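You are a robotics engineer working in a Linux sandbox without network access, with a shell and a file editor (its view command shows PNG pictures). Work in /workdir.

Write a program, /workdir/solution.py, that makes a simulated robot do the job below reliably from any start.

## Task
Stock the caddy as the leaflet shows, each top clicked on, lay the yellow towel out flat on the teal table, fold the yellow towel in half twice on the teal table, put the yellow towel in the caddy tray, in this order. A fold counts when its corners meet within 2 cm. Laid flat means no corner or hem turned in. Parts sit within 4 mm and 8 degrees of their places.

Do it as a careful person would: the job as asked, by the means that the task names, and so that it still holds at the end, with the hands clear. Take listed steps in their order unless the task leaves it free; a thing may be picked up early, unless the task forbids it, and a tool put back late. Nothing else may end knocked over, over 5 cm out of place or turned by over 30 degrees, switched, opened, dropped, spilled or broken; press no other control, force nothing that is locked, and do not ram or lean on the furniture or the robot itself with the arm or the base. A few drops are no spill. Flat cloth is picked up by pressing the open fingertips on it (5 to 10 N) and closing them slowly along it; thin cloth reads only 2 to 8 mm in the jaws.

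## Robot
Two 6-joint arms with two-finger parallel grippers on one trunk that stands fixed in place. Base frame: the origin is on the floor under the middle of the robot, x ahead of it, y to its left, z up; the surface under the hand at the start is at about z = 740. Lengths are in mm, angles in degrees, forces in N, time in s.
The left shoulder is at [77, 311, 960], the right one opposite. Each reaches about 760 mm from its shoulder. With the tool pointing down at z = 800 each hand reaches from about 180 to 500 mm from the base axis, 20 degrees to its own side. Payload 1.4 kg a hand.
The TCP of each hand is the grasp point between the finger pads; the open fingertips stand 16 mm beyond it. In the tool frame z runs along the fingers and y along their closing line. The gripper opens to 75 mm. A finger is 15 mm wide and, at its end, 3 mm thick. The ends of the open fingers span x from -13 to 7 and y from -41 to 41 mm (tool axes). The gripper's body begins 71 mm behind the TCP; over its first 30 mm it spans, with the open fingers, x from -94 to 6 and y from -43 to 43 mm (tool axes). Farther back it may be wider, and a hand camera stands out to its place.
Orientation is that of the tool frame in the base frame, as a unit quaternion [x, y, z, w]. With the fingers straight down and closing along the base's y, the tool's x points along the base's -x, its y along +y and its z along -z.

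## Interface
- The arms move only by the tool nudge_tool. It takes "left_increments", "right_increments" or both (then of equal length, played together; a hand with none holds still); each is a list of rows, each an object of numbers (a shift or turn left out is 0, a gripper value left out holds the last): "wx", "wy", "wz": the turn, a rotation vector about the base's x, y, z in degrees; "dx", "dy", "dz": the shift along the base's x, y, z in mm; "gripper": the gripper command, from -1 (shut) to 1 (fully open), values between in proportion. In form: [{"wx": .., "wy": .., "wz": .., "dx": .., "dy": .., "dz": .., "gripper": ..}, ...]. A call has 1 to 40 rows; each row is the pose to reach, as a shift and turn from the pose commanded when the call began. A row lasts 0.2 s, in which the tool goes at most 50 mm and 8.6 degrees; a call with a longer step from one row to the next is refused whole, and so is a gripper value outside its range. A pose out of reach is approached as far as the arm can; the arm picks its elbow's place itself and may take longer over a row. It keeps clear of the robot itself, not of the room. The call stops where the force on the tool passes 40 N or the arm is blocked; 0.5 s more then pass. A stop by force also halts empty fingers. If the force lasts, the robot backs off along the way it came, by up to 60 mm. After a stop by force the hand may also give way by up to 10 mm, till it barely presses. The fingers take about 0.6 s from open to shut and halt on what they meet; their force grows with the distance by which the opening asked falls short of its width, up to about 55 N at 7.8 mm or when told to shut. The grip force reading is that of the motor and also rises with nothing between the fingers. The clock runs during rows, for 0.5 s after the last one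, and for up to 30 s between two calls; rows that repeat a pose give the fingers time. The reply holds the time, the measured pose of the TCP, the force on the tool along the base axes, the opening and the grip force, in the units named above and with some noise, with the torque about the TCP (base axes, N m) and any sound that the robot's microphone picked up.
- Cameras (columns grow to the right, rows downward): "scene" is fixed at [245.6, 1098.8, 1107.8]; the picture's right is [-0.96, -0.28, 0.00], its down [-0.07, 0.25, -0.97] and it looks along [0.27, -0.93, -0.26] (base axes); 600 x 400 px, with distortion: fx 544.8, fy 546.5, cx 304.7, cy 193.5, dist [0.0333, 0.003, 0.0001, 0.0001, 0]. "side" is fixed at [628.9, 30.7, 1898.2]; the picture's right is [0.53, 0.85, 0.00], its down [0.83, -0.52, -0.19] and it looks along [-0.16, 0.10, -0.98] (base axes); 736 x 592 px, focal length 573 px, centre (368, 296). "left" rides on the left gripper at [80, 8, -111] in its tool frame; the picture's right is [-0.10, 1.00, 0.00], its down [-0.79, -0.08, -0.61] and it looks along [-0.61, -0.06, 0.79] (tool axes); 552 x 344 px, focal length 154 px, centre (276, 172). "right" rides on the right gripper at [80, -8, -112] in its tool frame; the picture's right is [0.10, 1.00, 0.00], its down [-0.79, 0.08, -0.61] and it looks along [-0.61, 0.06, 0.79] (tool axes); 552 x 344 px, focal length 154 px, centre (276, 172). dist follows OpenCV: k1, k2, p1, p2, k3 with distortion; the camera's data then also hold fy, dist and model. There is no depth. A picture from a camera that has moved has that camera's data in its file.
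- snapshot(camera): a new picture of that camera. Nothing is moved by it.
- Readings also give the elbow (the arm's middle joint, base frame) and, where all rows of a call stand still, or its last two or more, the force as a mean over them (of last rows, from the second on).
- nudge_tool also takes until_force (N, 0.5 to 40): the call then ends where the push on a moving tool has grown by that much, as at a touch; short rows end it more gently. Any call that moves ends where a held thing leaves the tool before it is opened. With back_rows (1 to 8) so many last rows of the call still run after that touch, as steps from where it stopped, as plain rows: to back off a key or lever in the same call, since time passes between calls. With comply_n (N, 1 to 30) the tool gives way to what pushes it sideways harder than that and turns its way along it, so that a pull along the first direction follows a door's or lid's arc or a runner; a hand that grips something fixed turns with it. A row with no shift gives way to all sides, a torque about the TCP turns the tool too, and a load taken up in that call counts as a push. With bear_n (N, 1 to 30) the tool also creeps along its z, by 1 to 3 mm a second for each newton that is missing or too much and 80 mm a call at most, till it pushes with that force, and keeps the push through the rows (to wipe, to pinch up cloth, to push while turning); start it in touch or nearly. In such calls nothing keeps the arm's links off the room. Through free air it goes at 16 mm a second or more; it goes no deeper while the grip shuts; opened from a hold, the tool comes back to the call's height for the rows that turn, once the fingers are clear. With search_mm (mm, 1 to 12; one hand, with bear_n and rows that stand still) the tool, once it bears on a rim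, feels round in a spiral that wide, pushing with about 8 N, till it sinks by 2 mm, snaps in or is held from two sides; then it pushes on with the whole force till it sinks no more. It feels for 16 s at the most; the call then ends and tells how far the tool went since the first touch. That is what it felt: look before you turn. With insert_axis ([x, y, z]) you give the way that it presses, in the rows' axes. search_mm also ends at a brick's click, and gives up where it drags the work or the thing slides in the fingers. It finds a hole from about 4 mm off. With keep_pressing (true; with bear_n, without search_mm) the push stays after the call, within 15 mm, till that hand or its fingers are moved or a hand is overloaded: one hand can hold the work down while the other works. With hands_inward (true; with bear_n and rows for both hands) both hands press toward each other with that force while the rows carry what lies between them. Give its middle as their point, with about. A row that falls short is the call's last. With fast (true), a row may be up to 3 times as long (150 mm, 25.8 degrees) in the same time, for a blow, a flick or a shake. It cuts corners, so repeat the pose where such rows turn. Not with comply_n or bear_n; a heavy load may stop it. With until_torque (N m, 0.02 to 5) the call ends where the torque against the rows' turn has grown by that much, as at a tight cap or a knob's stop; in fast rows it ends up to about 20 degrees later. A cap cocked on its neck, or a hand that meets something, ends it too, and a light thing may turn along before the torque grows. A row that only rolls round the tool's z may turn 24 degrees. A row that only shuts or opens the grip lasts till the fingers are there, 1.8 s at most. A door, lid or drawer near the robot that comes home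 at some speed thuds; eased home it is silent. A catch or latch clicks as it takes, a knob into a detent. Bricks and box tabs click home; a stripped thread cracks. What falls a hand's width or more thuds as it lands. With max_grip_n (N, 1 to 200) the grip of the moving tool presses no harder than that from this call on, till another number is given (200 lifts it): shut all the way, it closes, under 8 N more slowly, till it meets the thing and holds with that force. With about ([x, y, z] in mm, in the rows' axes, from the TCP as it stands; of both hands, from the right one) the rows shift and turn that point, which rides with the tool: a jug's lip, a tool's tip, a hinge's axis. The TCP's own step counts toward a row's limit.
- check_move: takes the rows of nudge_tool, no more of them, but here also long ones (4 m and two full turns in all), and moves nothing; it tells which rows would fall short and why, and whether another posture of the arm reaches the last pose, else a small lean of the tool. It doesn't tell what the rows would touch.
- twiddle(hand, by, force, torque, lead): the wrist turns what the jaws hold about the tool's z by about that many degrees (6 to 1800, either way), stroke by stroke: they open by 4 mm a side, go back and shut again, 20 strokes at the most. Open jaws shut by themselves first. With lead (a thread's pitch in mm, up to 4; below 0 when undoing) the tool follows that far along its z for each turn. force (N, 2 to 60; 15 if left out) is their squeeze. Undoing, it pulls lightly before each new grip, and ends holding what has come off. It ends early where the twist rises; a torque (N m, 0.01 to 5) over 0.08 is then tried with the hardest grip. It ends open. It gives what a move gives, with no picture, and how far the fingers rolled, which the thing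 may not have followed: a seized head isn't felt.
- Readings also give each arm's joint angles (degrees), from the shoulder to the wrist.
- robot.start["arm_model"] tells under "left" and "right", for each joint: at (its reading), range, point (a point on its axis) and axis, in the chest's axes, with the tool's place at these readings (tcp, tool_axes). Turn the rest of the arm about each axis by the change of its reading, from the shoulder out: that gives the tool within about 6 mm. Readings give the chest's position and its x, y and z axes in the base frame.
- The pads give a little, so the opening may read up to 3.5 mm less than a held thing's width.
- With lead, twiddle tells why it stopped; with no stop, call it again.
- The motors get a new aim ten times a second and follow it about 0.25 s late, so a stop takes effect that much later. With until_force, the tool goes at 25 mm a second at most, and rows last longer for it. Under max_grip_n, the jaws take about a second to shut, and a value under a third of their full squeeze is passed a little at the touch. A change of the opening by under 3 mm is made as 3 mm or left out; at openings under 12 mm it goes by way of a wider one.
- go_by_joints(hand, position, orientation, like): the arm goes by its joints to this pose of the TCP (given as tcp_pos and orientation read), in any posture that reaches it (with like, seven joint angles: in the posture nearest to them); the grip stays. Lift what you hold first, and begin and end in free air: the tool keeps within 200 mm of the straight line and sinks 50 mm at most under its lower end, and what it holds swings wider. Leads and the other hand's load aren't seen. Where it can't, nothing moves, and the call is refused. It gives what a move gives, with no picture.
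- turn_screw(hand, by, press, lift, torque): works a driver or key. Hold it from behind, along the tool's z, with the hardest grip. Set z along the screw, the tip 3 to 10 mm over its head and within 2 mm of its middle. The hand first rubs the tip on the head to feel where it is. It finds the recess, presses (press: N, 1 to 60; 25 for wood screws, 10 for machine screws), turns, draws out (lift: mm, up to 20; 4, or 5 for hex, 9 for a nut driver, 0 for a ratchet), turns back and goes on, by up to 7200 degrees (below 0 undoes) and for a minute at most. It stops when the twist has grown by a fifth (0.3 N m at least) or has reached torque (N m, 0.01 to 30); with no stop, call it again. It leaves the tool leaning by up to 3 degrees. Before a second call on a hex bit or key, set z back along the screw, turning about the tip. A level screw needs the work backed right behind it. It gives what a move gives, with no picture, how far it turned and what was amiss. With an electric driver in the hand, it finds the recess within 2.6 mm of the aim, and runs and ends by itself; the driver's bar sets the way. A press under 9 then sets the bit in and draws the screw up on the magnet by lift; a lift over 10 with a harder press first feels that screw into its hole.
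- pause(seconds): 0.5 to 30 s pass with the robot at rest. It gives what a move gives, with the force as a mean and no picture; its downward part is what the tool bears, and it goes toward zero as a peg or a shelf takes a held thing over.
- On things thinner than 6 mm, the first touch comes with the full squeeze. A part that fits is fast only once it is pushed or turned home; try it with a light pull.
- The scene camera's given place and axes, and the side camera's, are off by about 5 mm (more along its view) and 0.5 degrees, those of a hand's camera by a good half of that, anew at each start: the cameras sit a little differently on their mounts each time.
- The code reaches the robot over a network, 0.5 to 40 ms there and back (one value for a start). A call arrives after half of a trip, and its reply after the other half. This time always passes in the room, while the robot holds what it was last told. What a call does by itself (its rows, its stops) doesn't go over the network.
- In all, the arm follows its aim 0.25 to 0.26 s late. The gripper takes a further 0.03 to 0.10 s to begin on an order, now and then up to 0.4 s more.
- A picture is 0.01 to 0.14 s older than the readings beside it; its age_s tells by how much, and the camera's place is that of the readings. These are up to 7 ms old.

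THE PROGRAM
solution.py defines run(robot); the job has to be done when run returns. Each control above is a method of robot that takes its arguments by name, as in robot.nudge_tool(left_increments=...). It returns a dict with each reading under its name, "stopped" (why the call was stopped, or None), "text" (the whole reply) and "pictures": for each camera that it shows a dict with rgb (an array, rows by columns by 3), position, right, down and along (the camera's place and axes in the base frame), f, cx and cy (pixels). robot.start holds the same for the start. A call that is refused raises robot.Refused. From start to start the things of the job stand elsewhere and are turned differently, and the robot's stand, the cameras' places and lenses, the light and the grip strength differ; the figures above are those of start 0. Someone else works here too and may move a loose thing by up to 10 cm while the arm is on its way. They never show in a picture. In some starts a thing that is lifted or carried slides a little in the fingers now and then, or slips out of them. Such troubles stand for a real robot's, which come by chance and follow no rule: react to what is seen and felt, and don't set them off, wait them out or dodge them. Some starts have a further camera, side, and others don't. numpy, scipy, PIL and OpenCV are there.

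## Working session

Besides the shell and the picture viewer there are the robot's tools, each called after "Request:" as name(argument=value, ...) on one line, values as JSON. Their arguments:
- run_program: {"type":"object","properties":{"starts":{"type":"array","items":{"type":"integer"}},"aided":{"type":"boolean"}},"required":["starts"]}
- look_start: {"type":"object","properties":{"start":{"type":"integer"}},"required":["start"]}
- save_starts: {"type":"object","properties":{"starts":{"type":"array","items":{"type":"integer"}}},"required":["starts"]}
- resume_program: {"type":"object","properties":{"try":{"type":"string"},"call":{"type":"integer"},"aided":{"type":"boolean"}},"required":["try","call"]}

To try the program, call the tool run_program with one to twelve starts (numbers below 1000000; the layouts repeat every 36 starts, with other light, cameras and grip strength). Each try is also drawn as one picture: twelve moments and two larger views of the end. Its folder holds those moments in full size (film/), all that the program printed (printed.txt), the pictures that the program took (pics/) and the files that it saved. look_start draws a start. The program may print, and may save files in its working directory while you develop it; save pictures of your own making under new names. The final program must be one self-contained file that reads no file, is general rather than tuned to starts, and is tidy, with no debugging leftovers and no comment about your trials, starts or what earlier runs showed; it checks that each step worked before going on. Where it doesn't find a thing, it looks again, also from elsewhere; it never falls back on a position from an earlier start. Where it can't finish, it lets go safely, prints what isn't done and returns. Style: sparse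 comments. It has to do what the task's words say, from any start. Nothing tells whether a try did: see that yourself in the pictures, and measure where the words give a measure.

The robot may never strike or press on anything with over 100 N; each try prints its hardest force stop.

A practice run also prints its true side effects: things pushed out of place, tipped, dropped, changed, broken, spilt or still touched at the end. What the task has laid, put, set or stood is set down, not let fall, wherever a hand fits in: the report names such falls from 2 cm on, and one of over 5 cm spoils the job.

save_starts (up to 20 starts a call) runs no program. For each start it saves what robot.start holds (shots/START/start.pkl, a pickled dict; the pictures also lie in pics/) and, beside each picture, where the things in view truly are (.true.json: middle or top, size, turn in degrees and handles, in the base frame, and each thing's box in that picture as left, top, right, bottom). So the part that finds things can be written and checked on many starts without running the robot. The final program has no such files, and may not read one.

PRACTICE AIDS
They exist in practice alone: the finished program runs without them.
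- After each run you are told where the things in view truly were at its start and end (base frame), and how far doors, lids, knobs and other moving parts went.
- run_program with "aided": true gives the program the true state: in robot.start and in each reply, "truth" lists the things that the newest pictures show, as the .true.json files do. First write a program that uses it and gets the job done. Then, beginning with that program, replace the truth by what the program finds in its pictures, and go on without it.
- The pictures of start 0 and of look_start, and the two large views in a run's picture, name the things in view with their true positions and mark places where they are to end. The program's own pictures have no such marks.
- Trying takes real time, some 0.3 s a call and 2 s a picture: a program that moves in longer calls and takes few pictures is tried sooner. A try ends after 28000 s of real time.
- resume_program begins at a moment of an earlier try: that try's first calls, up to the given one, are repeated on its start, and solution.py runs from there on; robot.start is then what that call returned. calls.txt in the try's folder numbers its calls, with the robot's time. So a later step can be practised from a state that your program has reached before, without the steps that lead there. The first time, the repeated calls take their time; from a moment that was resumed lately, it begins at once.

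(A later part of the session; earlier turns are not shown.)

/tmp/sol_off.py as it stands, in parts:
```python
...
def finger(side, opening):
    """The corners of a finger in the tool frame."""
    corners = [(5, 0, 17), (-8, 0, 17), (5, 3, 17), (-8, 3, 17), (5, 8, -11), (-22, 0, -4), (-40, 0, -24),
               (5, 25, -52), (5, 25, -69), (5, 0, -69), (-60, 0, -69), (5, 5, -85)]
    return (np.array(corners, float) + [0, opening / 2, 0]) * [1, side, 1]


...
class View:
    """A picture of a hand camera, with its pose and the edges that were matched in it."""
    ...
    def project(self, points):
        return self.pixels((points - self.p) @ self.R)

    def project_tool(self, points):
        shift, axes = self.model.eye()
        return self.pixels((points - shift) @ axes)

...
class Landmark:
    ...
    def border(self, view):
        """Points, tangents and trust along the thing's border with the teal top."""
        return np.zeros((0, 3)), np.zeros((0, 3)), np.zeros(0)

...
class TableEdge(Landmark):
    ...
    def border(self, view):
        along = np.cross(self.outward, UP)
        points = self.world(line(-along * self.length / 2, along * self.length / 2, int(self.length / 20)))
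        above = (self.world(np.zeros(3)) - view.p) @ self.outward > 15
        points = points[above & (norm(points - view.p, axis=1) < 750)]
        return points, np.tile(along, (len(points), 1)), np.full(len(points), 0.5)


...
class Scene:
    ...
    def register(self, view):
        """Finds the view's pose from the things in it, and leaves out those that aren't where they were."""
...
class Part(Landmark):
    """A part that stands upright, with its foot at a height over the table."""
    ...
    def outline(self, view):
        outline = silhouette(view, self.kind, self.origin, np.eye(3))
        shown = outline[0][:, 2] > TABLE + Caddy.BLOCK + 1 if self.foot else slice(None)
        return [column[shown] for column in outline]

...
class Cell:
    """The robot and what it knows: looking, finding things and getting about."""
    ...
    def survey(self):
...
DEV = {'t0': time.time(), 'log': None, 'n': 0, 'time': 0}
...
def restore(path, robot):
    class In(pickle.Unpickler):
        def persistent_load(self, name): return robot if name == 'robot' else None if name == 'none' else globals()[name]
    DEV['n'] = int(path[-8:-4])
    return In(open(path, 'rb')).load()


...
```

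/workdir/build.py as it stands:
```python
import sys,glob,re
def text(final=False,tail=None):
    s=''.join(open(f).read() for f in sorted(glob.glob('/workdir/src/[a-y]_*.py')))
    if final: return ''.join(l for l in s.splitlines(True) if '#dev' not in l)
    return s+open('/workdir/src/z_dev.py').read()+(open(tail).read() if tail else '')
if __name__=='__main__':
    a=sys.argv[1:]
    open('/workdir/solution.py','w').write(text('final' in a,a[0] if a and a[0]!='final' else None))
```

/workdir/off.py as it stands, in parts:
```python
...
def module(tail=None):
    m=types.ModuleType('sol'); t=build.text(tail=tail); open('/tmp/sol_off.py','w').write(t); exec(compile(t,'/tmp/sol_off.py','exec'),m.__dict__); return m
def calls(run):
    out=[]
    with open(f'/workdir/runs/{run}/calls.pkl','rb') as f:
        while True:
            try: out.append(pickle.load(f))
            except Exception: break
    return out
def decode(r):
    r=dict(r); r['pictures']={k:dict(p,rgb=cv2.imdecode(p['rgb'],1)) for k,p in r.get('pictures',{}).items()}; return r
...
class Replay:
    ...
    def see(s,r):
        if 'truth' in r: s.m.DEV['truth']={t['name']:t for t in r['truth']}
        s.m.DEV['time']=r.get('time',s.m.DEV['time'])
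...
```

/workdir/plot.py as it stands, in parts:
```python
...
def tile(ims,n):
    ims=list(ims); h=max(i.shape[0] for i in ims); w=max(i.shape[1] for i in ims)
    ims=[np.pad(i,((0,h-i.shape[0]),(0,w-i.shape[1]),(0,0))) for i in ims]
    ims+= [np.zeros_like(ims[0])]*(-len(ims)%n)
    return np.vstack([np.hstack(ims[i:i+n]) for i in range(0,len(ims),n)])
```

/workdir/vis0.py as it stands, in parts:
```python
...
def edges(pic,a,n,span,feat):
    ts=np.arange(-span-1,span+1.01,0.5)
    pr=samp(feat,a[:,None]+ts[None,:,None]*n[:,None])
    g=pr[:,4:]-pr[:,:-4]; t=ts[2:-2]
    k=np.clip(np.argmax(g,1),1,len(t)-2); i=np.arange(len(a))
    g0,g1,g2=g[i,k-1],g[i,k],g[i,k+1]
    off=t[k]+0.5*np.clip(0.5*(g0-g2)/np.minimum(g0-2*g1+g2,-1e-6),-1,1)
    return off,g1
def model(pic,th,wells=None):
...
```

View /workdir/v/a.png

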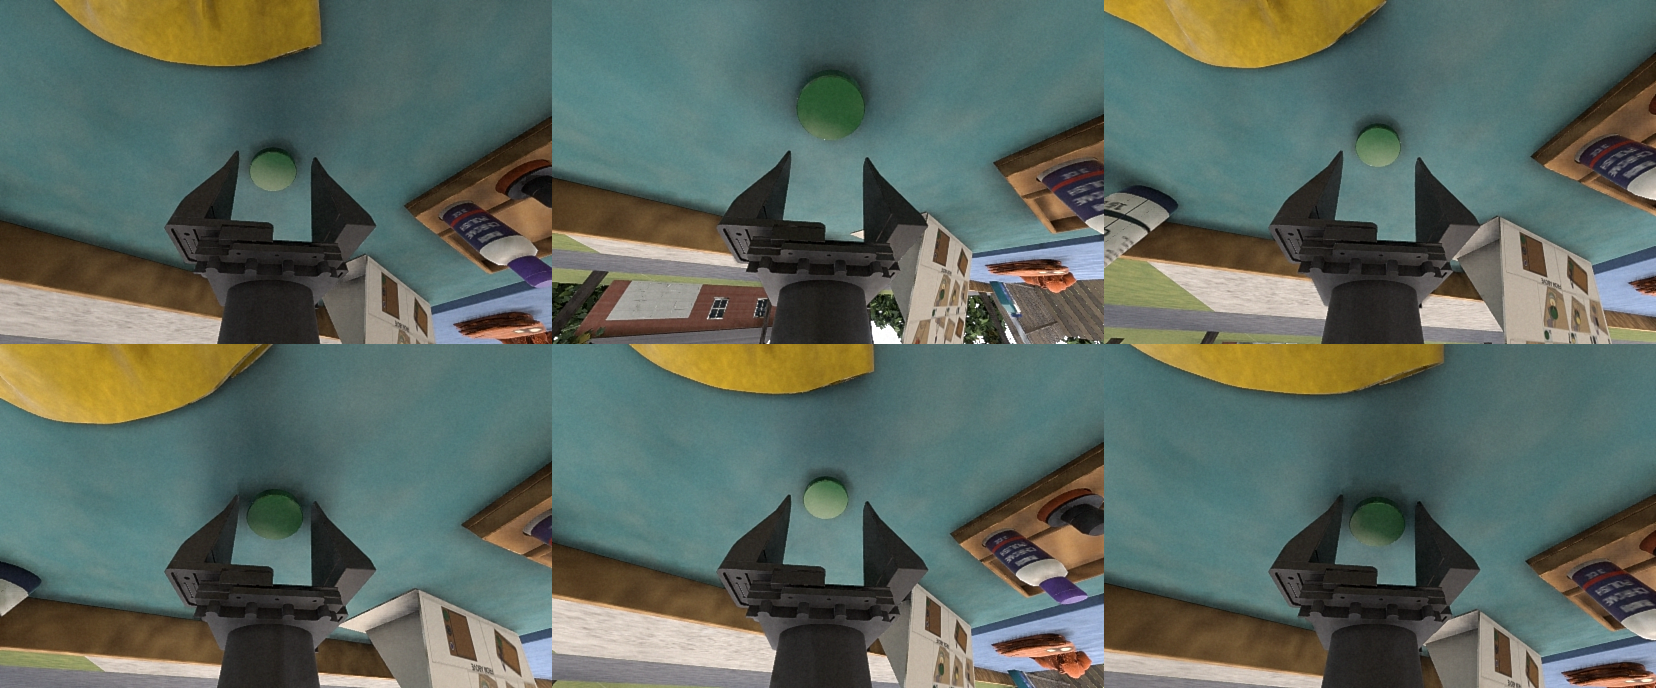

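```bash
cd /workdir; cat src/a_base.py src/c_scene.py
```

```text
"""Stock the caddy, lay the towel flat, fold it twice and put it in the tray.

The hand cameras first calibrate both arms against the caddy and the table. All places are
in that calibrated frame (mm), with the table's top at z = TABLE.
"""
import copy
import itertools

import cv2
import numpy as np

TABLE = 740.0
TIP = 16.0
OPEN = 75.0
UP = np.array([0.0, 0.0, 1.0])
DOWN = np.diag([-1.0, 1.0, -1.0])
norm = np.linalg.norm


class Failure(Exception):
    pass


def turn(vector):
    return cv2.Rodrigues(np.asarray(vector, float))[0]


def turn_of(rotation):
    return cv2.Rodrigues(np.ascontiguousarray(rotation))[0].ravel()


def unit(vector):
    return vector / (norm(vector, axis=-1, keepdims=True) + 1e-12)


def cross(a, b):
    return a[..., 0] * b[..., 1] - a[..., 1] * b[..., 0]


def heading(degrees):
    return np.array([np.cos(np.radians(degrees)), np.sin(np.radians(degrees))])


def bearing(vector):
    return float(np.degrees(np.arctan2(vector[1], vector[0])))


def wrap(degrees, period=360.0):
    return (degrees + period / 2) % period - period / 2


def at_height(xy, height):
    return np.array([xy[0], xy[1], TABLE + height])


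def attitude(yaw, tilt=0.0, lean=0.0):
    """The tool with its back toward yaw, its fingers swung that way by tilt and leftward by lean."""
    yaw, tilt, lean = np.radians([yaw, tilt, lean])
    return turn([0, 0, yaw]) @ turn([0, -tilt, 0]) @ turn([lean, 0, 0]) @ DOWN


def rings(profile, count=40):
    angles = np.linspace(0, 2 * np.pi, count, endpoint=False)
    return np.vstack([np.c_[r * np.cos(angles), r * np.sin(angles), np.full(count, z)] for r, z in profile])


def line(a, b, count, margin=0.0):
    return np.asarray(a, float) + np.linspace(margin, 1 - margin, count)[:, None] * np.subtract(b, a)


class Model:
    """An arm's kinematics, with the errors of its joint readings, its camera mount and its base."""

    JOINTS = [0, 1, 3, 4, 5, 6]
    # Joint offsets, mount shift, mount turn, base shift, base tilt, sag of four joints per N m.
    MEAN = np.r_[np.zeros(16), np.radians([-0.9, 0.04, 0.0, 0.35, 0.6])]
    SPREAD = np.r_[np.radians([0.5, 0.7, 0.7, 3, 3, 3]), 3.5, 3, 3.5, np.radians([0.35] * 3), 12, 4, 4,
                   np.radians([0.25, 0.4, 0.04, 0.04, 0.3, 0.4])]
    PLAY = np.radians([0.1, 0.05, 0.05, 0.07, 0.07, 0.07])
    MASSES = np.array([1.4, 1.0, 0.4, 0.4, 0.9])
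    STIFFNESS = np.array([78.0, 78.0, 78.0, 11.0, 10.0, 10.0])

    def __init__(self, start, side):
        told, chest = start["arm_model"][side], np.array(start["chest position"]).round()
        self.zero = np.radians(told["at"])[self.JOINTS]
        self.limits = np.radians(told["range"])[self.JOINTS] + np.radians([2, -2])
        self.points = np.array(told["point"])[self.JOINTS] + chest
        self.axes = unit(np.array(told["axis"])[self.JOINTS])
        self.tcp = np.array(told["tcp"]) + chest
        self.frame = turn(turn_of(np.array(told["tool_axes"]).T))
        self.base = self.points[0]
        picture = start["pictures"][side]
        p, R = self.chain(np.radians(start[side + "_joint angles"])[self.JOINTS])[:2]
        self.mount = (picture["position"] - p) @ R
        self.mount_axes = R.T @ turn(turn_of(np.column_stack([picture[k] for k in ("right", "down", "along")])))
        self.errors = self.MEAN.copy()
        self.fingers = None

    def chain(self, q):
        R, t, points, axes = np.eye(3), np.zeros(3), [], []
        for point, axis, angle in zip(self.points, self.axes, q - self.zero):
            points.append(R @ point + t)
            axes.append(R @ axis)
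            step = turn(axis * angle)
            t, R = t + R @ (point - step @ point), R @ step
        return R @ self.tcp + t, R @ self.frame, np.array(points), np.array(axes)

    def load(self, q):
        p, R, points, axes = self.chain(q)
        centres = np.vstack([(points[1:4] + points[2:5]) / 2, points[5], p + R @ [-35, 0, -100]])
        arms = [self.MASSES[j - 1:] @ (centres[j - 1:] - points[j]) for j in range(1, 5)]
        return 9.81e-3 * (np.cross(arms, -UP) * axes[1:5]).sum(1)

    def offsets(self, q):
        return self.errors[:6] + np.r_[0, self.errors[17:] * self.load(q), 0]

    def tool(self, q):
        p, R = self.chain(q + self.offsets(q))[:2]
        tilt = turn([*self.errors[15:17], 0])
        return self.base + self.errors[12:15] + tilt @ (p - self.base), tilt @ R

    def eye(self):
        """The camera's place and axes in the tool frame."""
        return self.mount + self.errors[6:9], turn(self.errors[9:12]) @ self.mount_axes

    def camera(self, q):
        """The camera's pose, and how its shift and turn follow from the errors."""
        (p, R), (shift, axes) = self.tool(q), self.eye()
        place = p + R @ shift
        read, frame, points, spins = self.chain(q + self.errors[:6])
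        joints = np.r_[np.cross(spins, read + frame @ shift - points).T, spins.T]
        slope = np.zeros((6, len(self.errors)))
        slope[:, :6], slope[:, 17:] = joints, joints[:, 1:5] * self.load(q)
        slope[:3, 6:9], slope[3:, 9:12], slope[:3, 12:15] = R, R, np.eye(3)
        slope[:, 15:17] = np.r_[np.cross(np.eye(3)[:2], place - self.base).T, np.eye(3)[:, :2]]
        return place, R @ axes, slope

    def joints(self, p, R):
        """The joint readings that bring the tool to this pose, and by how much they miss it."""
        tilt = turn([*self.errors[15:17], 0])
        p, R = self.base + tilt.T @ (p - self.base - self.errors[12:15]), tilt.T @ R
        radial = bearing(p - self.base)
        swing = np.degrees(np.arctan2(R[:2, 2] @ heading(radial), -R[2, 2]))
        way = self.axes[0, 2]
        q = np.radians([way * radial, 50, 90, 50 - swing, 90, way * wrap(radial + 90 - bearing(R[:, 1]))])
        low, high = self.limits.T + self.errors[:6]
        for _ in range(40):
            q = np.clip(q, low, high)
            got, frame, points, axes = self.chain(q)
            miss = np.r_[p - got, 200 * turn_of(R @ frame.T)]
            if norm(miss) < 0.05:
                break
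            J = np.r_[np.cross(axes, got - points).T, 200 * axes.T]
            step = np.linalg.solve(J.T @ J + 25 * np.eye(6), J.T @ miss)
            q = q + step * min(1, 0.4 / (np.abs(step).max() + 1e-9))
        return q - self.offsets(q - self.errors[:6]), norm(miss)

    def reaches(self, p, R, spare=6.0):
        outward = np.r_[heading(bearing(p - self.base)), 0]
        return self.joints(p + spare * outward, R)[1] < 0.5

    def command(self, p, R, force=None):
        """The pose to ask for, so that the soft joints rest at (p, R) and push with that force."""
        q = self.joints(p, R)[0]
        if force is not None:
            got, _, points, axes = self.chain(q)
            q = q + 1e-3 * np.cross(axes, got - points) @ force / self.STIFFNESS
        return self.chain(q)[:2]


TOWARD_TEAL = np.array([-1.0, 0.5, 0.5])


class Landmark:
    """Something at rest on the table, with a place (x, y, yaw) that the pictures refine."""

    SPREAD = np.array([40.0, 40.0, 1e-4])

    def __init__(self, xy, yaw=0.0):
        self.pose = np.array([xy[0], xy[1], yaw], float)
        self.first = self.pose.copy()

    @property
    def xy(self):
        return self.pose[:2].copy()

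    def world(self, local):
        return np.asarray(local, float) @ turn([0, 0, self.pose[2]]).T + at_height(self.pose, 0)

    def local(self, points):
        return (points - at_height(self.pose, 0)) @ turn([0, 0, self.pose[2]])

    def slope(self, points, gradient):
        return np.c_[gradient[:, :2], (gradient * np.cross(UP, points - at_height(self.pose, 0))).sum(1)]

    def border(self, view):
        """Points, tangents and trust along the thing's border with the teal top."""
        return np.zeros((0, 3)), np.zeros((0, 3)), np.zeros(0)

    def match(self, view, span):
        """Model points in sight, their normals, the edges found there and the trust in each."""
        points, tangents, trust = self.border(view)
        seen = view.sees(points)
        points, trust, (at, normals) = points[seen], trust[seen], view.across(points[seen], tangents[seen])
        found, size = find_edges(view.rgb, at, normals, span, TOWARD_TEAL)
        good = (size > 8) & (sample(view.teal, found + 2.5 * normals) > 0.5)
        good &= sample(view.clear, found - 3 * normals) > 0.9
        return points, normals, found, trust * good * self.accepts(view, found - 2 * normals)

    def accepts(self, view, inside):
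        return sample(view.teal, inside) < 0.5


class TableEdge(Landmark):
    def __init__(self, xy, outward, length):
        super().__init__(xy)
        self.outward, self.length = np.array([*outward, 0.0]), length

    def border(self, view):
        along = np.cross(self.outward, UP)
        points = self.world(line(-along * self.length / 2, along * self.length / 2, int(self.length / 20)))
        above = (self.world(np.zeros(3)) - view.p) @ self.outward > 15
        points = points[above & (norm(points - view.p, axis=1) < 750)]
        return points, np.tile(along, (len(points), 1)), np.full(len(points), 0.5)


class Caddy(Landmark):
    SPREAD = np.array([40.0, 40.0, np.radians(3)])
    HALF = np.array([113.0, 148.0])
    WALL, BLOCK, FLOOR = 28.5, 23.7, 8.0
    TRAY = (0, 35, FLOOR)
    WELLS = {"bottle": (72, -113, 20.8), "applicator": (0, -113, 24.8), "tin": (-72, -113, 26.8)}

    def __init__(self, xy, yaw=0.0):
        super().__init__(xy, yaw)
        self.filled = set()

    def well(self, name):
        return self.world([*self.WELLS[name][:2], self.BLOCK])

    def border(self, view):
        (x, y), eye, pieces = self.HALF, self.local(view.p)[:2], []
        for a, b, top in (((x, y), (-x, y), self.WALL), ((-x, y), (-x, -72), self.WALL),
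                          ((-x, -84), (-x, -y), self.BLOCK), ((-x, -y), (x, -y), self.BLOCK),
                          ((x, -y), (x, -84), self.BLOCK), ((x, -72), (x, y), self.WALL)):
            along, count = unit(np.subtract(b, a)), int(norm(np.subtract(b, a)) / 10)
            height = 0.0 if (eye - a) @ [along[1], -along[0]] > 0 else top
            pieces.append((line((*a, height), (*b, height), count, 0.04), np.tile([*along, 0], (count, 1)),
                           np.full(count, 1.0 if height else 0.3)))
        points, tangents, trust = (np.concatenate(column) for column in zip(*pieces))
        return self.world(points), tangents @ turn([0, 0, self.pose[2]]).T, trust

    def accepts(self, view, inside):
        return sample(view.wood, inside) > 0.5

    def gap(self, points):
        local = self.local(points)
        block = (np.abs(local) - [*self.HALF, self.BLOCK + 1]).max(-1)
        return np.minimum(block, (np.abs(local - [0, 35, 0]) - [113, 113, self.WALL + 1.5]).max(-1))

    def match(self, view, span):
        matches = [super().match(view, span)]
        for name, (_, _, radius) in self.WELLS.items():
            if span <= 3 and name not in self.filled and norm(self.well(name) - view.p) < 420:
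                rim = rings([(radius, 0)], 24)
                rim = rim[view.sees(rim + self.well(name))]
                at, normals = view.across(rim + self.well(name), np.cross(UP, rim) / radius)
                found, size = find_edges(view.rgb, at, normals, span, np.full(3, 1 / 3))
                good = (size > 8) & (sample(view.wood, found + 2 * normals) > 0.5)
                matches.append((rim + self.well(name), normals, found, 1.0 * good))
        return tuple(np.concatenate(column) for column in zip(*matches))

    def refine(self, views):
        for span in (8, 6, 4, 3, 2):
            H, g = np.diag([0.01, 0.01, 10.0]), np.zeros(3)
            for view in views:
                match = self.match(view, span)
                miss, weight, gradient, _ = equations(view, *match, 0.3 * span)
                J = self.slope(match[0], gradient)
                H, g = H + J.T @ (J * weight[:, None]), g + J.T @ (weight * miss)
            self.pose -= np.linalg.solve(H, g)
        self.first = self.pose.copy()

    @classmethod
    def search(cls, views, yaws=(0,)):
        grid = Grid((120, -400), (800, 800), 4)
        wood, teal = (grid.average(views, pick, 22)[0] for pick in (lambda v: v.wood, lambda v: v.teal))
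        patch, found = grid.patch(220), []
        for yaw in yaws:
            beyond = (np.abs(patch @ np.array([heading(yaw), heading(yaw + 90)]).T) - cls.HALF).max(2)
            score = mean_under(wood - teal, beyond < 0) + 0.5 * mean_under(teal - wood, (beyond >= 0) & (beyond < 30))
            found.append((*grid.best(score), yaw))
        xy, score, yaw = max(found, key=lambda item: item[1])
        return cls(xy, np.radians(yaw)) if score > 0.25 else None


def support(view, match, within=1.2):
    """How many of a match's points lie on an edge, and how many were in sight."""
    points, normals, found, trust = match
    miss = np.abs(((view.project(points) - found) * normals).sum(1))
    return int(((trust > 0) & (miss < within)).sum()), len(points)


def equations(view, points, normals, found, trust, scale=0.6):
    miss = ((view.project(points) - found) * normals).sum(1)
    gradient = view.gradient(points, normals)
    by_camera = np.c_[-gradient, np.cross(gradient, points - view.p)]
    return miss, trust / (scale ** 2 + miss ** 2), gradient, by_camera


class Scene:
    """What is known of the table, kept in step with the arms' calibration by a bundle adjustment."""

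    def __init__(self, models):
        self.models, self.views, self.kept = list(models), [], 0
        self.caddy, self.edges, self.parts = None, {}, {}
        self.leaflet, self.towel = None, None
        self.columns, self.covariance = {}, None
        self.random = np.random.default_rng(0)

    def landmarks(self):
        return [self.caddy, *self.edges.values(), *(part for part in self.parts.values() if part.foot == 0)]

    def obstacles(self, *but):
        things = [Trunk, self.caddy, self.leaflet, self.towel, *self.parts.values()]
        return [thing for thing in things if thing is not None and thing not in but]

    def doubt(self, view):
        """The covariance of the view's pose against the caddy."""
        if self.covariance is None:
            spread = view.slope * view.model.SPREAD
            return spread @ spread.T + np.diag([20.0, 20.0, 0, 0, 0, 0]) ** 2 + view.slack
        anchor = self.caddy if self.caddy in self.columns else self.views[0].marks[0][0]
        J = np.zeros((6, len(self.covariance)))
        J[:, self.columns[view.model]] = view.slope
        J[:2, self.columns[anchor]] = -np.eye(3)[:2]
        return J @ self.covariance @ J.T + view.slack

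    def scatter(self, view, doubt):
        """Tries many poses for a view whose pose is still far off, and keeps the best."""
        points, tangents, _ = (np.concatenate(c) for c in zip(*(m.border(view) for m in self.landmarks())))
        seen = view.sees(points)
        if seen.sum() < 15:
            return
        normals, offsets = view.across(points[seen], tangents[seen])[1], points[seen] - view.p
        root, mean, spread = np.linalg.cholesky(doubt), np.zeros(6), 1.3 * np.eye(6)
        for sigma in (5, 4, 3, 2, 1.5, 1.2):
            teal, draws = blur(view.teal, sigma), mean + self.random.standard_normal((500, 6)) @ spread.T
            moves = draws @ root.T
            frames = np.array([turn(move[3:]) @ view.R for move in moves])
            at = view.pixels((offsets - moves[:, None, :3]) @ frames)
            score = (sample(teal, at + 1.5 * sigma * normals) - sample(teal, at - 1.5 * sigma * normals)).sum(1)
            elite = draws[np.argsort(0.3 * (draws ** 2).sum(1) - score)[:30]]
            mean, spread = elite.mean(0), np.linalg.cholesky(1.5 * np.cov(elite.T) + 1e-3 * np.eye(6))
        view.play = root @ mean
        view.place()

    def register(self, view):
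        """Finds the view's pose from the things in it, and leaves out those that aren't where they were."""
        doubt = 2 * self.doubt(view)
        blur_px = view.focal * np.sqrt(np.trace(doubt[3:, 3:]) + np.trace(doubt[:3, :3]) / 300 ** 2)
        if blur_px > 3.5:
            self.scatter(view, doubt)
        landmarks, firmness = self.landmarks(), np.linalg.inv(doubt)
        for span in (6, 4, 3, 3, 2, 2)[0 if blur_px > 3.5 else 2:]:
            matches = [landmark.match(view, span) for landmark in landmarks]
            joined = [np.concatenate(column) for column in zip(*matches)]
            for _ in range(2):
                miss, weight, _, J = equations(view, *joined, 0.3 * span)
                view.play = view.play - np.linalg.solve(J.T @ (J * weight[:, None]) + firmness,
                                                        J.T @ (weight * miss) + firmness @ view.play)
                view.place()
        view.marks = []
        for landmark, match in zip(landmarks, matches):
            self.mark(view, landmark, match)

    @staticmethod
    def mark(view, landmark, match):
        hits, count = support(view, match)
        if hits >= max(6, 0.4 * count):
            good = match[3] > 0
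            view.marks.append((landmark, landmark.local(match[0][good]), *(item[good] for item in match[1:])))

    def add(self, view):
        self.register(view)
        if view.marks:
            self.views.append(view)
            del self.views[self.kept:max(self.kept, len(self.views) - 24)]
            for old in self.views[:-9] if self.kept else ():
                old.forget()
            self.adjust()

    def adjust(self, rounds=2):
        landmarks = list({id(mark[0]): mark[0] for view in self.views for mark in view.marks}.values())
        blocks = ([(m, "errors", m.MEAN, np.diag(m.SPREAD ** -2.0)) for m in self.models]
                  + [(m, "pose", m.first, np.diag(m.SPREAD ** -2.0)) for m in landmarks]
                  + [(v, "play", np.zeros(6), np.linalg.inv(v.slack)) for v in self.views])
        ends = np.cumsum([len(block[2]) for block in blocks])
        columns = {block[0]: np.arange(end - len(block[2]), end) for block, end in zip(blocks, ends)}
        for _ in range(rounds):
            H, g = np.zeros((ends[-1], ends[-1])), np.zeros(ends[-1])

            def include(where, J, weight, miss):
                H[np.ix_(where, where)] += J.T @ (J * weight[:, None])
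                g[where] += J.T @ (weight * miss)

            for owner, name, mean, firmness in blocks:
                H[np.ix_(columns[owner], columns[owner])] += firmness
                g[columns[owner]] += firmness @ (getattr(owner, name) - mean)
            for model in self.models:
                if model.fingers is not None:
                    shift, axes = model.eye()
                    J = axes.T @ np.c_[-np.eye(3), np.cross(np.eye(3), shift).T]
                    include(columns[model][6:12], J, np.array([4.0, 4.0, 1.0]), -shift @ axes - model.fingers)
            for view in self.views:
                for landmark, local, normals, found, trust in view.marks:
                    points = landmark.world(local)
                    miss, weight, gradient, J = equations(view, points, normals, found, trust)
                    include(np.r_[columns[view.model], columns[landmark], columns[view]],
                            np.c_[J @ view.slope, landmark.slope(points, gradient), J], weight, miss)
            scale = np.diag(H) ** -0.5
            covariance = scale[:, None] * np.linalg.inv(H * np.outer(scale, scale)) * scale
            step = covariance @ g
            for owner, name, _, _ in blocks:
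                setattr(owner, name, getattr(owner, name) - step[columns[owner]])
            for view in self.views:
                view.place()
        self.columns, self.covariance = columns, covariance

    def find_table(self, views):
        """The near and the side edges of the teal top."""
        grid = Grid((40, -1100), (1000, 1100), 3)
        teal, seen = grid.average(views, lambda view: view.teal, 0, 0.02)

        def rise(axis, sign, part):
            inner, outer = np.roll(teal, -4 * sign, axis), np.roll(seen - teal, 4 * sign, axis)
            score = blur((inner * outer * part).sum(1 - axis)[:, None], 1.5)[12:-12, 0]
            return grid.low[axis] + grid.step * (12 + np.argmax(score)), score.max() * grid.step

        near, length = rise(0, 1, grid.xy[..., 0] < self.caddy.xy[0])
        if length > 120:
            self.edges["near"] = TableEdge((near, self.caddy.xy[1] - 300), (-1, 0), 1300)
        for name, sign in (("right", 1), ("left", -1)):
            y, length = rise(1, sign, sign * (self.caddy.xy[1] - grid.xy[..., 1]) > 200)
            if length > 150:
                self.edges[name] = TableEdge((near + 330, y), (0, -sign), 600)
```

```bash
cd /workdir; cat > t36.py <<'E'
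import off,cv2,numpy as np,plot,sys
m=off.module()
run=sys.argv[1]
rb=off.Replay(run,m)
cell=m.Cell(rb)
try: cell.survey()
except off.End as e: print(e)
s=cell.scene
np.set_printoptions(precision=2,suppress=True,linewidth=200)
for a in cell.arms:
    e=a.model.errors
    print(a.side,'joint',np.degrees(e[:6]),'mount',e[6:9],np.degrees(e[9:12]),'base',e[12:15],np.degrees(e[15:17]),'sag',np.degrees(e[17:]), a.model.fingers)
    print('   z',(e-a.model.MEAN)/a.model.SPREAD)
for v in s.views: print('L' if v.model is cell.left.model else 'R',v.p.round(),[(type(k[0]).__name__[:5]+getattr(k[0],'name',''),len(k[1])) for k in v.marks],v.play[:3],np.degrees(v.play[3:]))
print({k:e.xy for k,e in s.edges.items()}, s.caddy.pose,{k:p.xy for k,p in s.parts.items()})
for k,t in m.DEV['truth'].items(): print(k,t['centre'])
E
python3 t36.py 011_start102 2>&1 | tail -50
```

```text
[21 27s 7r] survey caddy [305.9 304.3   0. ] off [-14.1  -0.7   0. ] leaflet [570.  435.   -0.1] {'bottle': array([358.7,  13. ]), 'tin': array([223.1,  91.3]), 'applicator': array([510.8, 106.5]), 'cap': array([427.4,  79. ]), 'lid': array([482.4, -51.9]), 'grip': array([284.6, -87.8])}
left joint [ 0.12  0.11  0.09  1.73  0.69 -2.98] mount [-1.59 -0.17  0.86] [0.07 0.09 0.1 ] base [-6.08 -3.52 -2.27] [-0.07 -0.69] sag [0.03 0.01 0.53 0.86] [  0.85  -4.9  135.92]
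   z [ 0.25  0.16  0.13  0.58  0.23 -0.99 -0.46 -0.06  0.25  0.21  0.24  0.28 -0.51 -0.88 -0.57 -0.3   0.51 -0.22  0.21  0.59  0.66]
right joint [ 0.69  0.34  0.85  4.32  2.75 -2.35] mount [ 3.93 -1.69 -5.59] [-0.16 -0.06 -0.01] base [ 8.78  3.49 -1.16] [ 0.16 -1.13] sag [0.03 0.01 0.62 0.68] [  0.34  -4.39 145.43]
   z [ 1.38  0.49  1.21  1.44  0.92 -0.78  1.12 -0.56 -1.6  -0.46 -0.17 -0.02  0.73  0.87 -0.29  0.65 -0.57 -0.26  0.28  0.9   0.21]
L [ 169.  100. 1131.] [('Caddy', 114), ('Table', 6), ('Partbottle', 33), ('Parttin', 42), ('Partcap', 44), ('Partgrip', 44)] [-0.35 -0.17  0.17] [-0.01  0.05 -0.06]
L [ 223.  312. 1100.] [('Caddy', 136), ('Table', 19), ('Table', 22), ('Parttin', 48), ('Partcap', 44)] [-0.06  0.21 -0.13] [ 0.05  0.06 -0.04]
L [ 274.  431. 1050.] [('Caddy', 106), ('Table', 23), ('Table', 11), ('Parttin', 49)] [ 0.34 -0.46 -0.27] [-0.04  0.03 -0.15]
L [298. 212. 990.] [('Caddy', 95), ('Table', 8), ('Partapplicator', 51)] [0.25 0.38 0.05] [ 0.05 -0.02  0.12]
L [ 256.  156. 1021.] [('Caddy', 125), ('Table', 14), ('Partbottle', 79), ('Parttin', 40), ('Partcap', 45), ('Partlid', 46), ('Partgrip', 56)] [0.37 0.16 0.09] [-0.05 -0.07  0.12]
L [ 364.  173. 1000.] [('Partbottle', 37), ('Partapplicator', 48), ('Partcap', 44), ('Partlid', 44)] [-0.22 -0.45  0.34] [-0.04 -0.01 -0.05]
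L [ 340.   80. 1002.] [('Table', 23), ('Partbottle', 42), ('Partapplicator', 50), ('Partcap', 29), ('Partlid', 43), ('Partgrip', 48)] [ 0.34  0.34 -0.3 ] [0.01 0.01 0.08]
L [ 263.  198. 1036.] [('Caddy', 102), ('Parttin', 32), ('Partapplicator', 50), ('Partcap', 46), ('Partlid', 37), ('Partgrip', 29)] [0.04 0.05 0.06] [ 0.03 -0.02 -0.01]
R [ 257. -206. 1087.] [('Caddy', 47), ('Table', 22), ('Partbottle', 66), ('Parttin', 55), ('Partgrip', 44)] [-0.09 -0.14  0.12] [ 0.    0.01 -0.06]
R [ 235. -301. 1114.] [('Caddy', 47), ('Table', 26), ('Table', 26), ('Partgrip', 45)] [ 0.18  0.21 -0.2 ] [ 0.01 -0.08  0.11]
R [ 281. -191. 1058.] [('Caddy', 36), ('Table', 30), ('Partbottle', 63), ('Parttin', 48), ('Partcap', 39), ('Partlid', 34), ('Partgrip', 44)] [ 0.09  0.07 -0.06] [-0.03 -0.02  0.09]
R [ 336. -126. 1000.] [('Caddy', 120), ('Partbottle', 75), ('Partapplicator', 46), ('Partcap', 46), ('Partlid', 39)] [-0.34  0.54  0.17] [0.02 0.03 0.09]
R [ 295. -221. 1029.] [('Table', 14), ('Partbottle', 7), ('Parttin', 10), ('Partcap', 10), ('Partlid', 40), ('Partgrip', 44)] [-0.05 -0.38 -0.01] [-0.04  0.03 -0.09]
R [ 321. -205. 1015.] [('Table', 14), ('Partapplicator', 30), ('Partlid', 40)] [-0.09  0.01 -0.12] [-0.01  0.04 -0.  ]
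R [ 228. -449. 1062.] [('Caddy', 17), ('Table', 28)] [ 0.2   0.14 -0.03] [ 0.03 -0.    0.08]
R [ 378. -346. 1033.] [('Caddy', 33), ('Partbottle', 56), ('Partlid', 43)] [-0.04 -0.68  0.  ] [-0.   -0.04 -0.19]
{'near': array([138.18,  15.59]), 'right': array([ 474.11, -702.26]), 'left': array([468.9 , 695.36])} [305.91 304.31   0.  ] {'bottle': array([358.67,  13.04]), 'tin': array([223.13,  91.34]), 'applicator': array([510.8 , 106.53]), 'cap': array([427.37,  78.96]), 'lid': array([482.39, -51.9 ]), 'grip': array([284.55, -87.76])}
wax tin [238.0, 92.0, 760.0]
wax applicator [524.0, 107.0, 759.0]
polish bottle [372.0, 14.0, 789.0]
wax tin lid [495.0, -51.0, 746.0]
polish cap [441.0, 79.0, 750.0]
applicator grip [298.0, -86.0, 754.0]
yellow towel [356.0, -255.0, 761.0]
Traceback (most recent call last):
  File "/workdir/t36.py", line 16, in <module>
    for k,t in m.DEV['truth'].items(): print(k,t['centre'])
                                               ~^^^^^^^^^^
KeyError: 'centre'
```

```bash
cd /workdir; cat > t37.py <<'E'
import off,cv2,numpy as np,plot,sys
m=off.module()
np.set_printoptions(precision=2,suppress=True,linewidth=200)
run='011_start102'
ims=[]
for st,n in ((140,143),(145,147),(145,149),(152,156)):
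    rb=off.Replay(run,m); 
    S=m.restore(f'runs/{run}/state_{st:04d}.pkl',rb)
    cell=S.cell
    c=rb.c
    for k in range(st,n+1): cell.rig.readings.update({a:b for a,b in c[k][2].items() if a!='pictures'})
    r=off.decode(c[n][2]); rb.see(r)
    arm=cell.right
    v=m.View(arm.model,arm.q,arm.width,r['pictures']['right'])
    p0=v.p.copy()
    cell.scene.register(v)
    t=m.DEV['truth']['wax tin lid']['centre']
    part=m.Part('lid',np.array(t[:2])+[-13.2,-0.7])
    im=cv2.resize(v.rgb.astype(np.uint8)[...,::-1],None,fx=3,fy=3,interpolation=cv2.INTER_CUBIC)
    for p in v.project(part.outline(v)[0]): cv2.circle(im,tuple(np.int32(p*3)),1,(0,0,255),-1)
    for p in v.project(cell.scene.caddy.border(v)[0]): cv2.circle(im,tuple(np.int32(p*3)),1,(0,255,255),-1)
    for s in (-1,1):
        for p in v.project_tool(m.finger(s,arm.width)): cv2.circle(im,tuple(np.int32(p*3)),2,(255,255,0),-1)
    print(n,v.p,v.play[:3],np.degrees(v.play[3:]),[(type(k[0]).__name__[:5]+getattr(k[0],'name',''),len(k[1])) for k in v.marks])
    ims.append(im[300:900,560:1656])
cv2.imwrite('v/a.png',cv2.resize(plot.tile(ims,2),None,fx=.8,fy=.8,interpolation=cv2.INTER_AREA))
E
python3 t37.py
```

```text
143 [ 413.77 -103.05  929.77] [ 0.89 -0.02  1.25] [ 0.09 -0.17 -0.03] []
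147 [388.52 -83.2  926.8 ] [-3.2   0.77 -2.15] [-0.4   0.28  0.57] [('Caddy', 36), ('Partlid', 43)]
149 [403.5  -79.85 884.01] [-0.01 -0.74 -1.03] [-0.07  0.14 -0.06] []
156 [418.81 -96.05 892.7 ] [0.35 0.84 0.91] [ 0.08 -0.15  0.07] []
```

View /workdir/v/a.png

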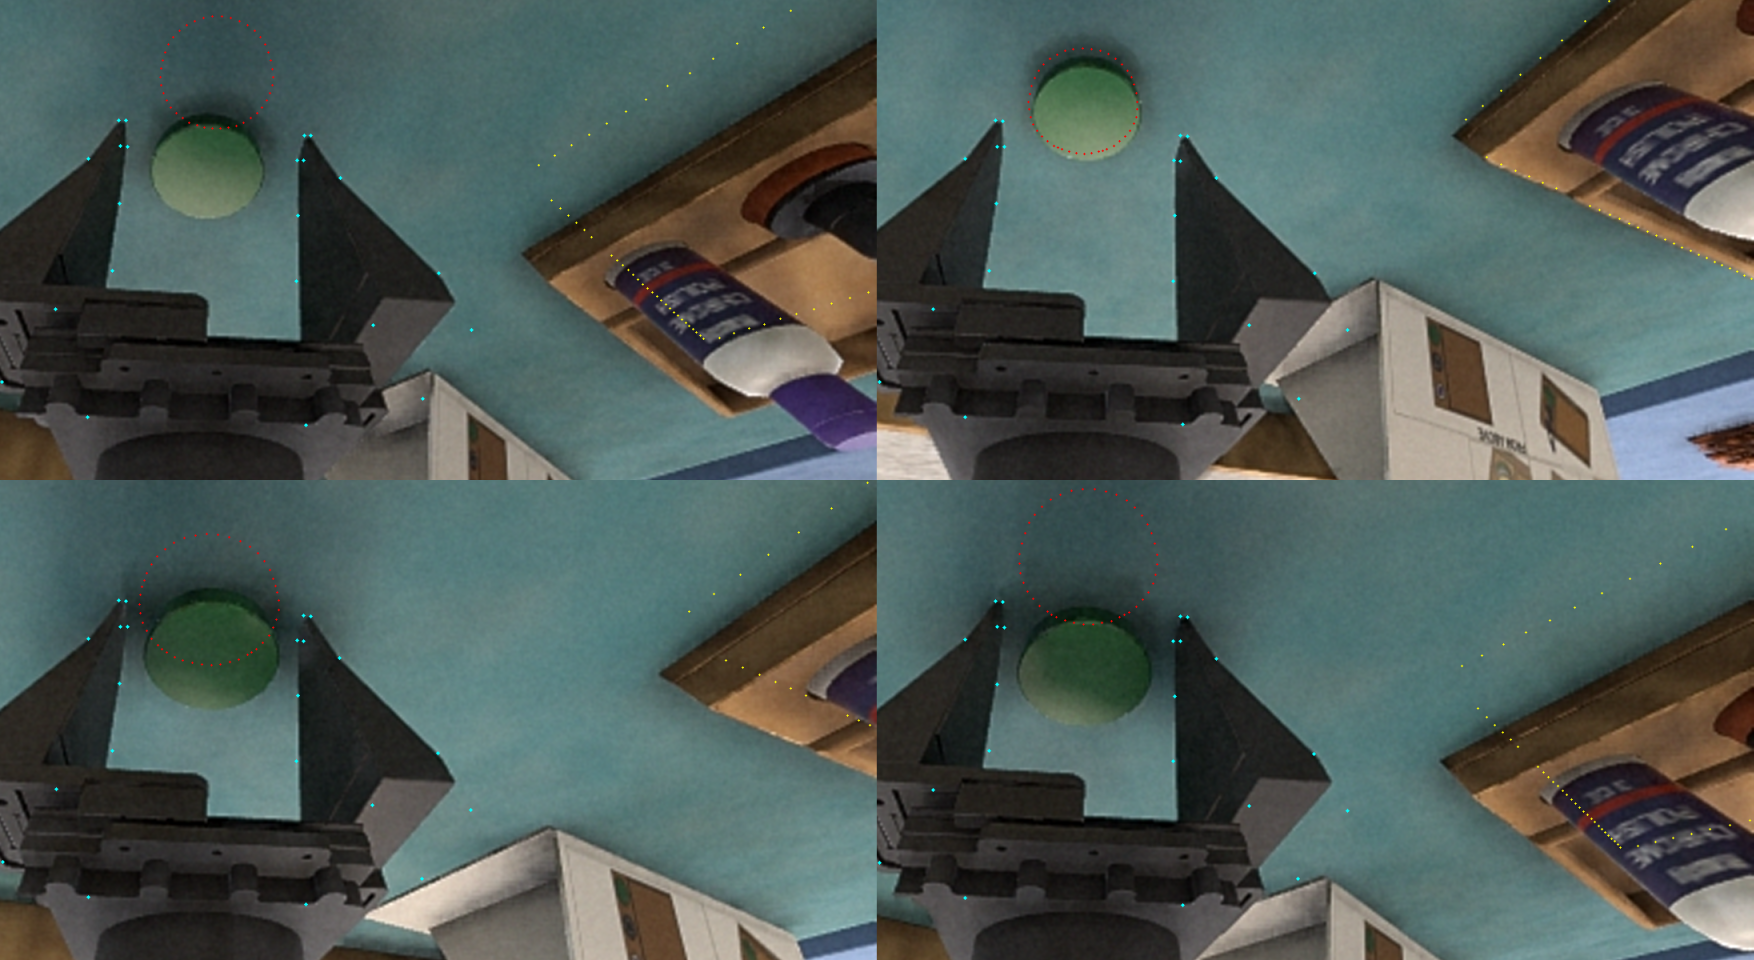

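```bash
cd /workdir; cat > t38.py <<'E'
import off,numpy as np
c=off.calls('011_start102')
for n in range(141,157):
    name,a,r=c[n]
    print(n,name,r.get('time'),r['right_joint angles'],r['right_tcp_pos'],r['right_contact_force'],r['right_ft_torque'],[ (p.get('age_s')) for p in r['pictures'].values()], [l for l in r['text'].splitlines() if 'reach' in l or 'stopped' in l or 'block' in l], len(a.get('right_increments',[])))
print(c[0][2]['arm_model']['right']['range'])
E
python3 t38.py
```

```text
141 nudge_tool 177.7 [-34.0, 0.3, 0.0, 113.3, 61.9, 88.2, -11.3] [261.8, -440.1, 937.6] [0.0, -0.1, -0.5] [0.02, 0.01, 0.01] [] [] 0
142 nudge_tool 181.6 [29.8, 70.9, 0.0, 30.5, 72.2, 86.7, 2.3] [492.2, -38.8, 813.9] [-12.2, -7.6, 0.3] [0.04, -0.04, -0.01] [] [] 17Traceback (most recent call last):
  File "/workdir/t38.py", line 5, in <module>
    print(n,name,r.get('time'),r['right_joint angles'],r['right_tcp_pos'],r['right_contact_force'],r['right_ft_torque'],[ (p.get('age_s')) for p in r['pictures'].values()], [l for l in r['text'].splitlines() if 'reach' in l or 'stopped' in l or 'block' in l], len(a.get('right_increments',[])))
                               ~^^^^^^^^^^^^^^^^^^^^^^
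KeyError: 'right_joint angles'
```

```bash
cd /workdir; cat > t38.py <<'E'
import off,numpy as np
c=off.calls('011_start102')
for n in range(141,167):
    name,a,r=c[n]
    if name=='snapshot': print('   snap',{k:(p.get('age_s'),p['position'],p['along']) for k,p in r['pictures'].items()}); continue
    print(n,name,r.get('time'),r['right_joint angles'],r['right_tcp_pos'],r['right_contact_force'],r['right_ft_torque'], [l for l in r['text'].splitlines() if 'reach' in l or 'stopped' in l or 'block' in l], len(a.get('right_increments',[])))
print(c[0][2]['arm_model']['right']['range'])
print(c[142][2]['text']); print(c[143][2]['text'])
for r in c[142][1]['right_increments']: print({k:round(v,1) for k,v in r.items()})
E
python3 t38.py
```

```text
141 nudge_tool 177.7 [-34.0, 0.3, 0.0, 113.3, 61.9, 88.2, -11.3] [261.8, -440.1, 937.6] [0.0, -0.1, -0.5] [0.02, 0.01, 0.01] [] 0
142 nudge_tool 181.6 [29.8, 70.9, 0.0, 30.5, 72.2, 86.7, 2.3] [492.2, -38.8, 813.9] [-12.2, -7.6, 0.3] [0.04, -0.04, -0.01] [] 17
   snap {'right': (0.042, array([417. , -93.3, 915.2]), array([ 0.5648,  0.4151, -0.7132]))}
144 nudge_tool 183.8 [30.2, 69.4, 0.0, 40.8, 53.2, 86.7, 2.7] [524.5, -16.0, 782.1] [14.1, 7.9, -2.5] [-0.04, 0.11, 0.0] [] 4
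   snap {'right': (0.022, array([435.3, -78.6, 865.5]), array([ 0.6632,  0.4739, -0.5792]))}
146 nudge_tool 186.5 [29.3, 65.4, 0.0, 41.4, 66.9, 87.4, 16.3] [483.1, -39.9, 814.0] [5.0, 1.6, -0.6] [-0.06, -0.01, -0.01] [] 6
   snap {'right': (0.035, array([398.4, -74.8, 916.8]), array([ 0.6364,  0.2657, -0.7242]))}
148 nudge_tool 188.1 [29.0, 74.4, 0.0, 33.9, 66.1, 86.8, 16.5] [493.0, -35.7, 768.5] [-14.4, -8.0, 0.2] [0.04, -0.08, -0.03] [] 5
   snap {'right': (0.028, array([410. , -69.9, 872.4]), array([ 0.6268,  0.2637, -0.7332]))}
150 nudge_tool 189.1 [28.9, 67.5, 0.0, 41.5, 67.2, 86.8, 16.5] [477.8, -44.8, 796.9] [10.8, 5.7, -0.1] [-0.04, 0.04, 0.01] [] 2
151 nudge_tool 191.7 [29.0, 56.3, 0.0, 58.6, 43.1, 86.5, 2.3] [523.5, -29.7, 819.0] [4.6, 1.4, 0.5] [0.0, -0.01, -0.04] [] 6
   snap {'right': (0.024, array([426.7, -95.1, 891.6]), array([ 0.7139,  0.4892, -0.501 ]))}
153 nudge_tool 194.1 [29.9, 63.6, 0.0, 46.8, 64.5, 86.3, 2.2] [474.3, -47.5, 805.8] [1.2, -0.3, 0.7] [-0.03, 0.0, -0.02] [] 5
   snap {'right': (0.041, array([ 401.4, -101.9,  908.8]), array([ 0.5472,  0.4132, -0.7279]))}
155 nudge_tool 195.8 [30.0, 74.2, 0.0, 30.9, 66.4, 86.7, 2.3] [502.9, -31.1, 782.1] [-11.4, -6.6, 3.4] [-0.04, -0.02, 0.03] [] 5
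   snap {'right': (0.024, array([424.7, -87.4, 879.8]), array([ 0.5843,  0.4289, -0.689 ]))}
157 nudge_tool 196.8 [29.9, 67.8, 0.0, 40.7, 68.3, 86.7, 2.1] [475.2, -48.8, 796.8] [11.7, 6.1, -0.1] [-0.03, 0.02, 0.0] [] 2
158 nudge_tool 199.1 [30.9, 62.6, 0.0, 47.0, 48.8, 86.9, 2.6] [528.7, -6.4, 816.7] [3.8, 2.0, -0.1] [-0.03, 0.02, -0.01] [] 5
   snap {'right': (0.031, array([434.2, -73.7, 890.3]), array([ 0.6991,  0.5039, -0.5073]))}
160 nudge_tool 201.3 [30.1, 51.2, 0.0, 69.4, 38.2, 86.8, 2.5] [498.0, -33.4, 812.0] [5.2, 3.4, 0.5] [-0.01, -0.02, -0.03] [] 4
   snap {'right': (0.017, array([403.3, -99.3, 886.6]), array([ 0.7014,  0.4927, -0.515 ]))}
162 nudge_tool 202.8 [29.8, 54.3, 0.0, 72.8, 32.6, 86.8, 2.3] [495.2, -37.4, 774.1] [-0.4, 0.5, 1.5] [-0.01, 0.0, -0.01] [] 4
   snap {'right': (0.044, array([ 401.3, -102.6,  850.1]), array([ 0.6961,  0.4886, -0.526 ]))}
164 nudge_tool 203.9 [29.8, 50.8, 0.0, 71.1, 38.6, 86.8, 2.2] [491.3, -41.0, 807.1] [-1.2, -0.4, -1.5] [0.05, -0.05, -0.01] [] 2
165 nudge_tool 205.9 [29.8, 63.7, 0.0, 45.9, 64.6, 86.6, 2.5] [477.9, -47.2, 808.7] [-11.7, -6.4, -0.4] [0.01, -0.07, 0.02] [] 4
   snap {'right': (0.03, array([ 403.7, -100.9,  910.7]), array([ 0.5585,  0.4097, -0.7213]))}
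[[-148.0, 173.0], [-88.0, 118.0], [0.0, 0.0], [2.0, 175.0], [-88.0, 88.0], [2.0, 178.0], [-118.0, 118.0]]
time: 181.6
left_tcp_pos: [266.8, 434.5, 939.9]
left_orientation: [-0.194, 0.981, 0.001, 0.015]
left_contact_force: [-1.0, -0.9, -0.2]
left_ft_torque: [0.0, 0.02, -0.04]
left_grip_width: 64.6
left_gripper_force: 0.0
left_joint angles: [-31.7, 3.1, 0.0, 110.3, 64.9, 89.6, -9.3]
left_elbow: [89.1, 318.0, 1224.0]
right_tcp_pos: [492.2, -38.8, 813.9]
right_orientation: [-0.239, 0.969, 0.044, 0.046]
right_contact_force: [-12.2, -7.6, 0.3]
right_ft_torque: [0.04, -0.04, -0.01]
right_grip_width: 75.0
right_gripper_force: 0.0
right_joint angles: [29.8, 70.9, 0.0, 30.5, 72.2, 86.7, 2.3]
right_elbow: [294.1, -166.1, 1046.0]
right joints allow a turn about the tool's z of: [120.0, -120.0]
chest position: [0.1, 0.2, 959.9]
chest axes: [[1.0, 0.0, 0.0], [0.0, 1.0, 0.0], [0.0, 0.0, 1.0]]
taken
{'dx': 29.9, 'dy': 18.3, 'dz': -0.3, 'wx': 0.2, 'wy': -0.1, 'wz': 5.0, 'gripper': 1.0}
{'dx': 59.8, 'dy': 36.5, 'dz': -0.7, 'wx': 0.5, 'wy': -0.1, 'wz': 10.0, 'gripper': 1.0}
{'dx': 86.0, 'dy': 65.2, 'dz': -0.9, 'wx': 0.7, 'wy': -0.2, 'wz': 15.1, 'gripper': 1.0}
{'dx': 112.1, 'dy': 93.8, 'dz': -1.2, 'wx': 1.0, 'wy': -0.2, 'wz': 20.1, 'gripper': 1.0}
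{'dx': 131.3, 'dy': 131.9, 'dz': -1.3, 'wx': 1.2, 'wy': -0.2, 'wz': 25.1, 'gripper': 1.0}
{'dx': 150.5, 'dy': 169.9, 'dz': -1.5, 'wx': 1.5, 'wy': -0.2, 'wz': 30.1, 'gripper': 1.0}
{'dx': 156.8, 'dy': 200.3, 'dz': -1.4, 'wx': 1.7, 'wy': -0.2, 'wz': 33.5, 'gripper': 1.0}
{'dx': 163.0, 'dy': 230.6, 'dz': -1.4, 'wx': 1.9, 'wy': -0.2, 'wz': 36.8, 'gripper': 1.0}
{'dx': 169.2, 'dy': 261.0, 'dz': -1.3, 'wx': 2.1, 'wy': -0.1, 'wz': 40.2, 'gripper': 1.0}
{'dx': 167.3, 'dy': 294.5, 'dz': -1.1, 'wx': 2.2, 'wy': -0.1, 'wz': 43.5, 'gripper': 1.0}
{'dx': 165.4, 'dy': 328.0, 'dz': -0.9, 'wx': 2.4, 'wy': -0.0, 'wz': 46.9, 'gripper': 1.0}
{'dx': 163.4, 'dy': 361.6, 'dz': -0.7, 'wx': 2.6, 'wy': 0.0, 'wz': 50.2, 'gripper': 1.0}
{'dx': 179.5, 'dy': 371.0, 'dz': -34.3, 'wx': 2.6, 'wy': 0.0, 'wz': 50.2, 'gripper': 1.0}
{'dx': 195.5, 'dy': 380.5, 'dz': -67.9, 'wx': 2.6, 'wy': -0.0, 'wz': 50.2, 'gripper': 1.0}
{'dx': 211.6, 'dy': 390.0, 'dz': -101.5, 'wx': 2.6, 'wy': -0.0, 'wz': 50.2, 'gripper': 1.0}
{'dx': 227.7, 'dy': 399.4, 'dz': -135.1, 'wx': 2.6, 'wy': -0.0, 'wz': 50.2, 'gripper': 1.0}
{'dx': 227.7, 'dy': 399.4, 'dz': -135.1, 'wx': 2.6, 'wy': -0.0, 'wz': 50.2, 'gripper': 1.0}
```

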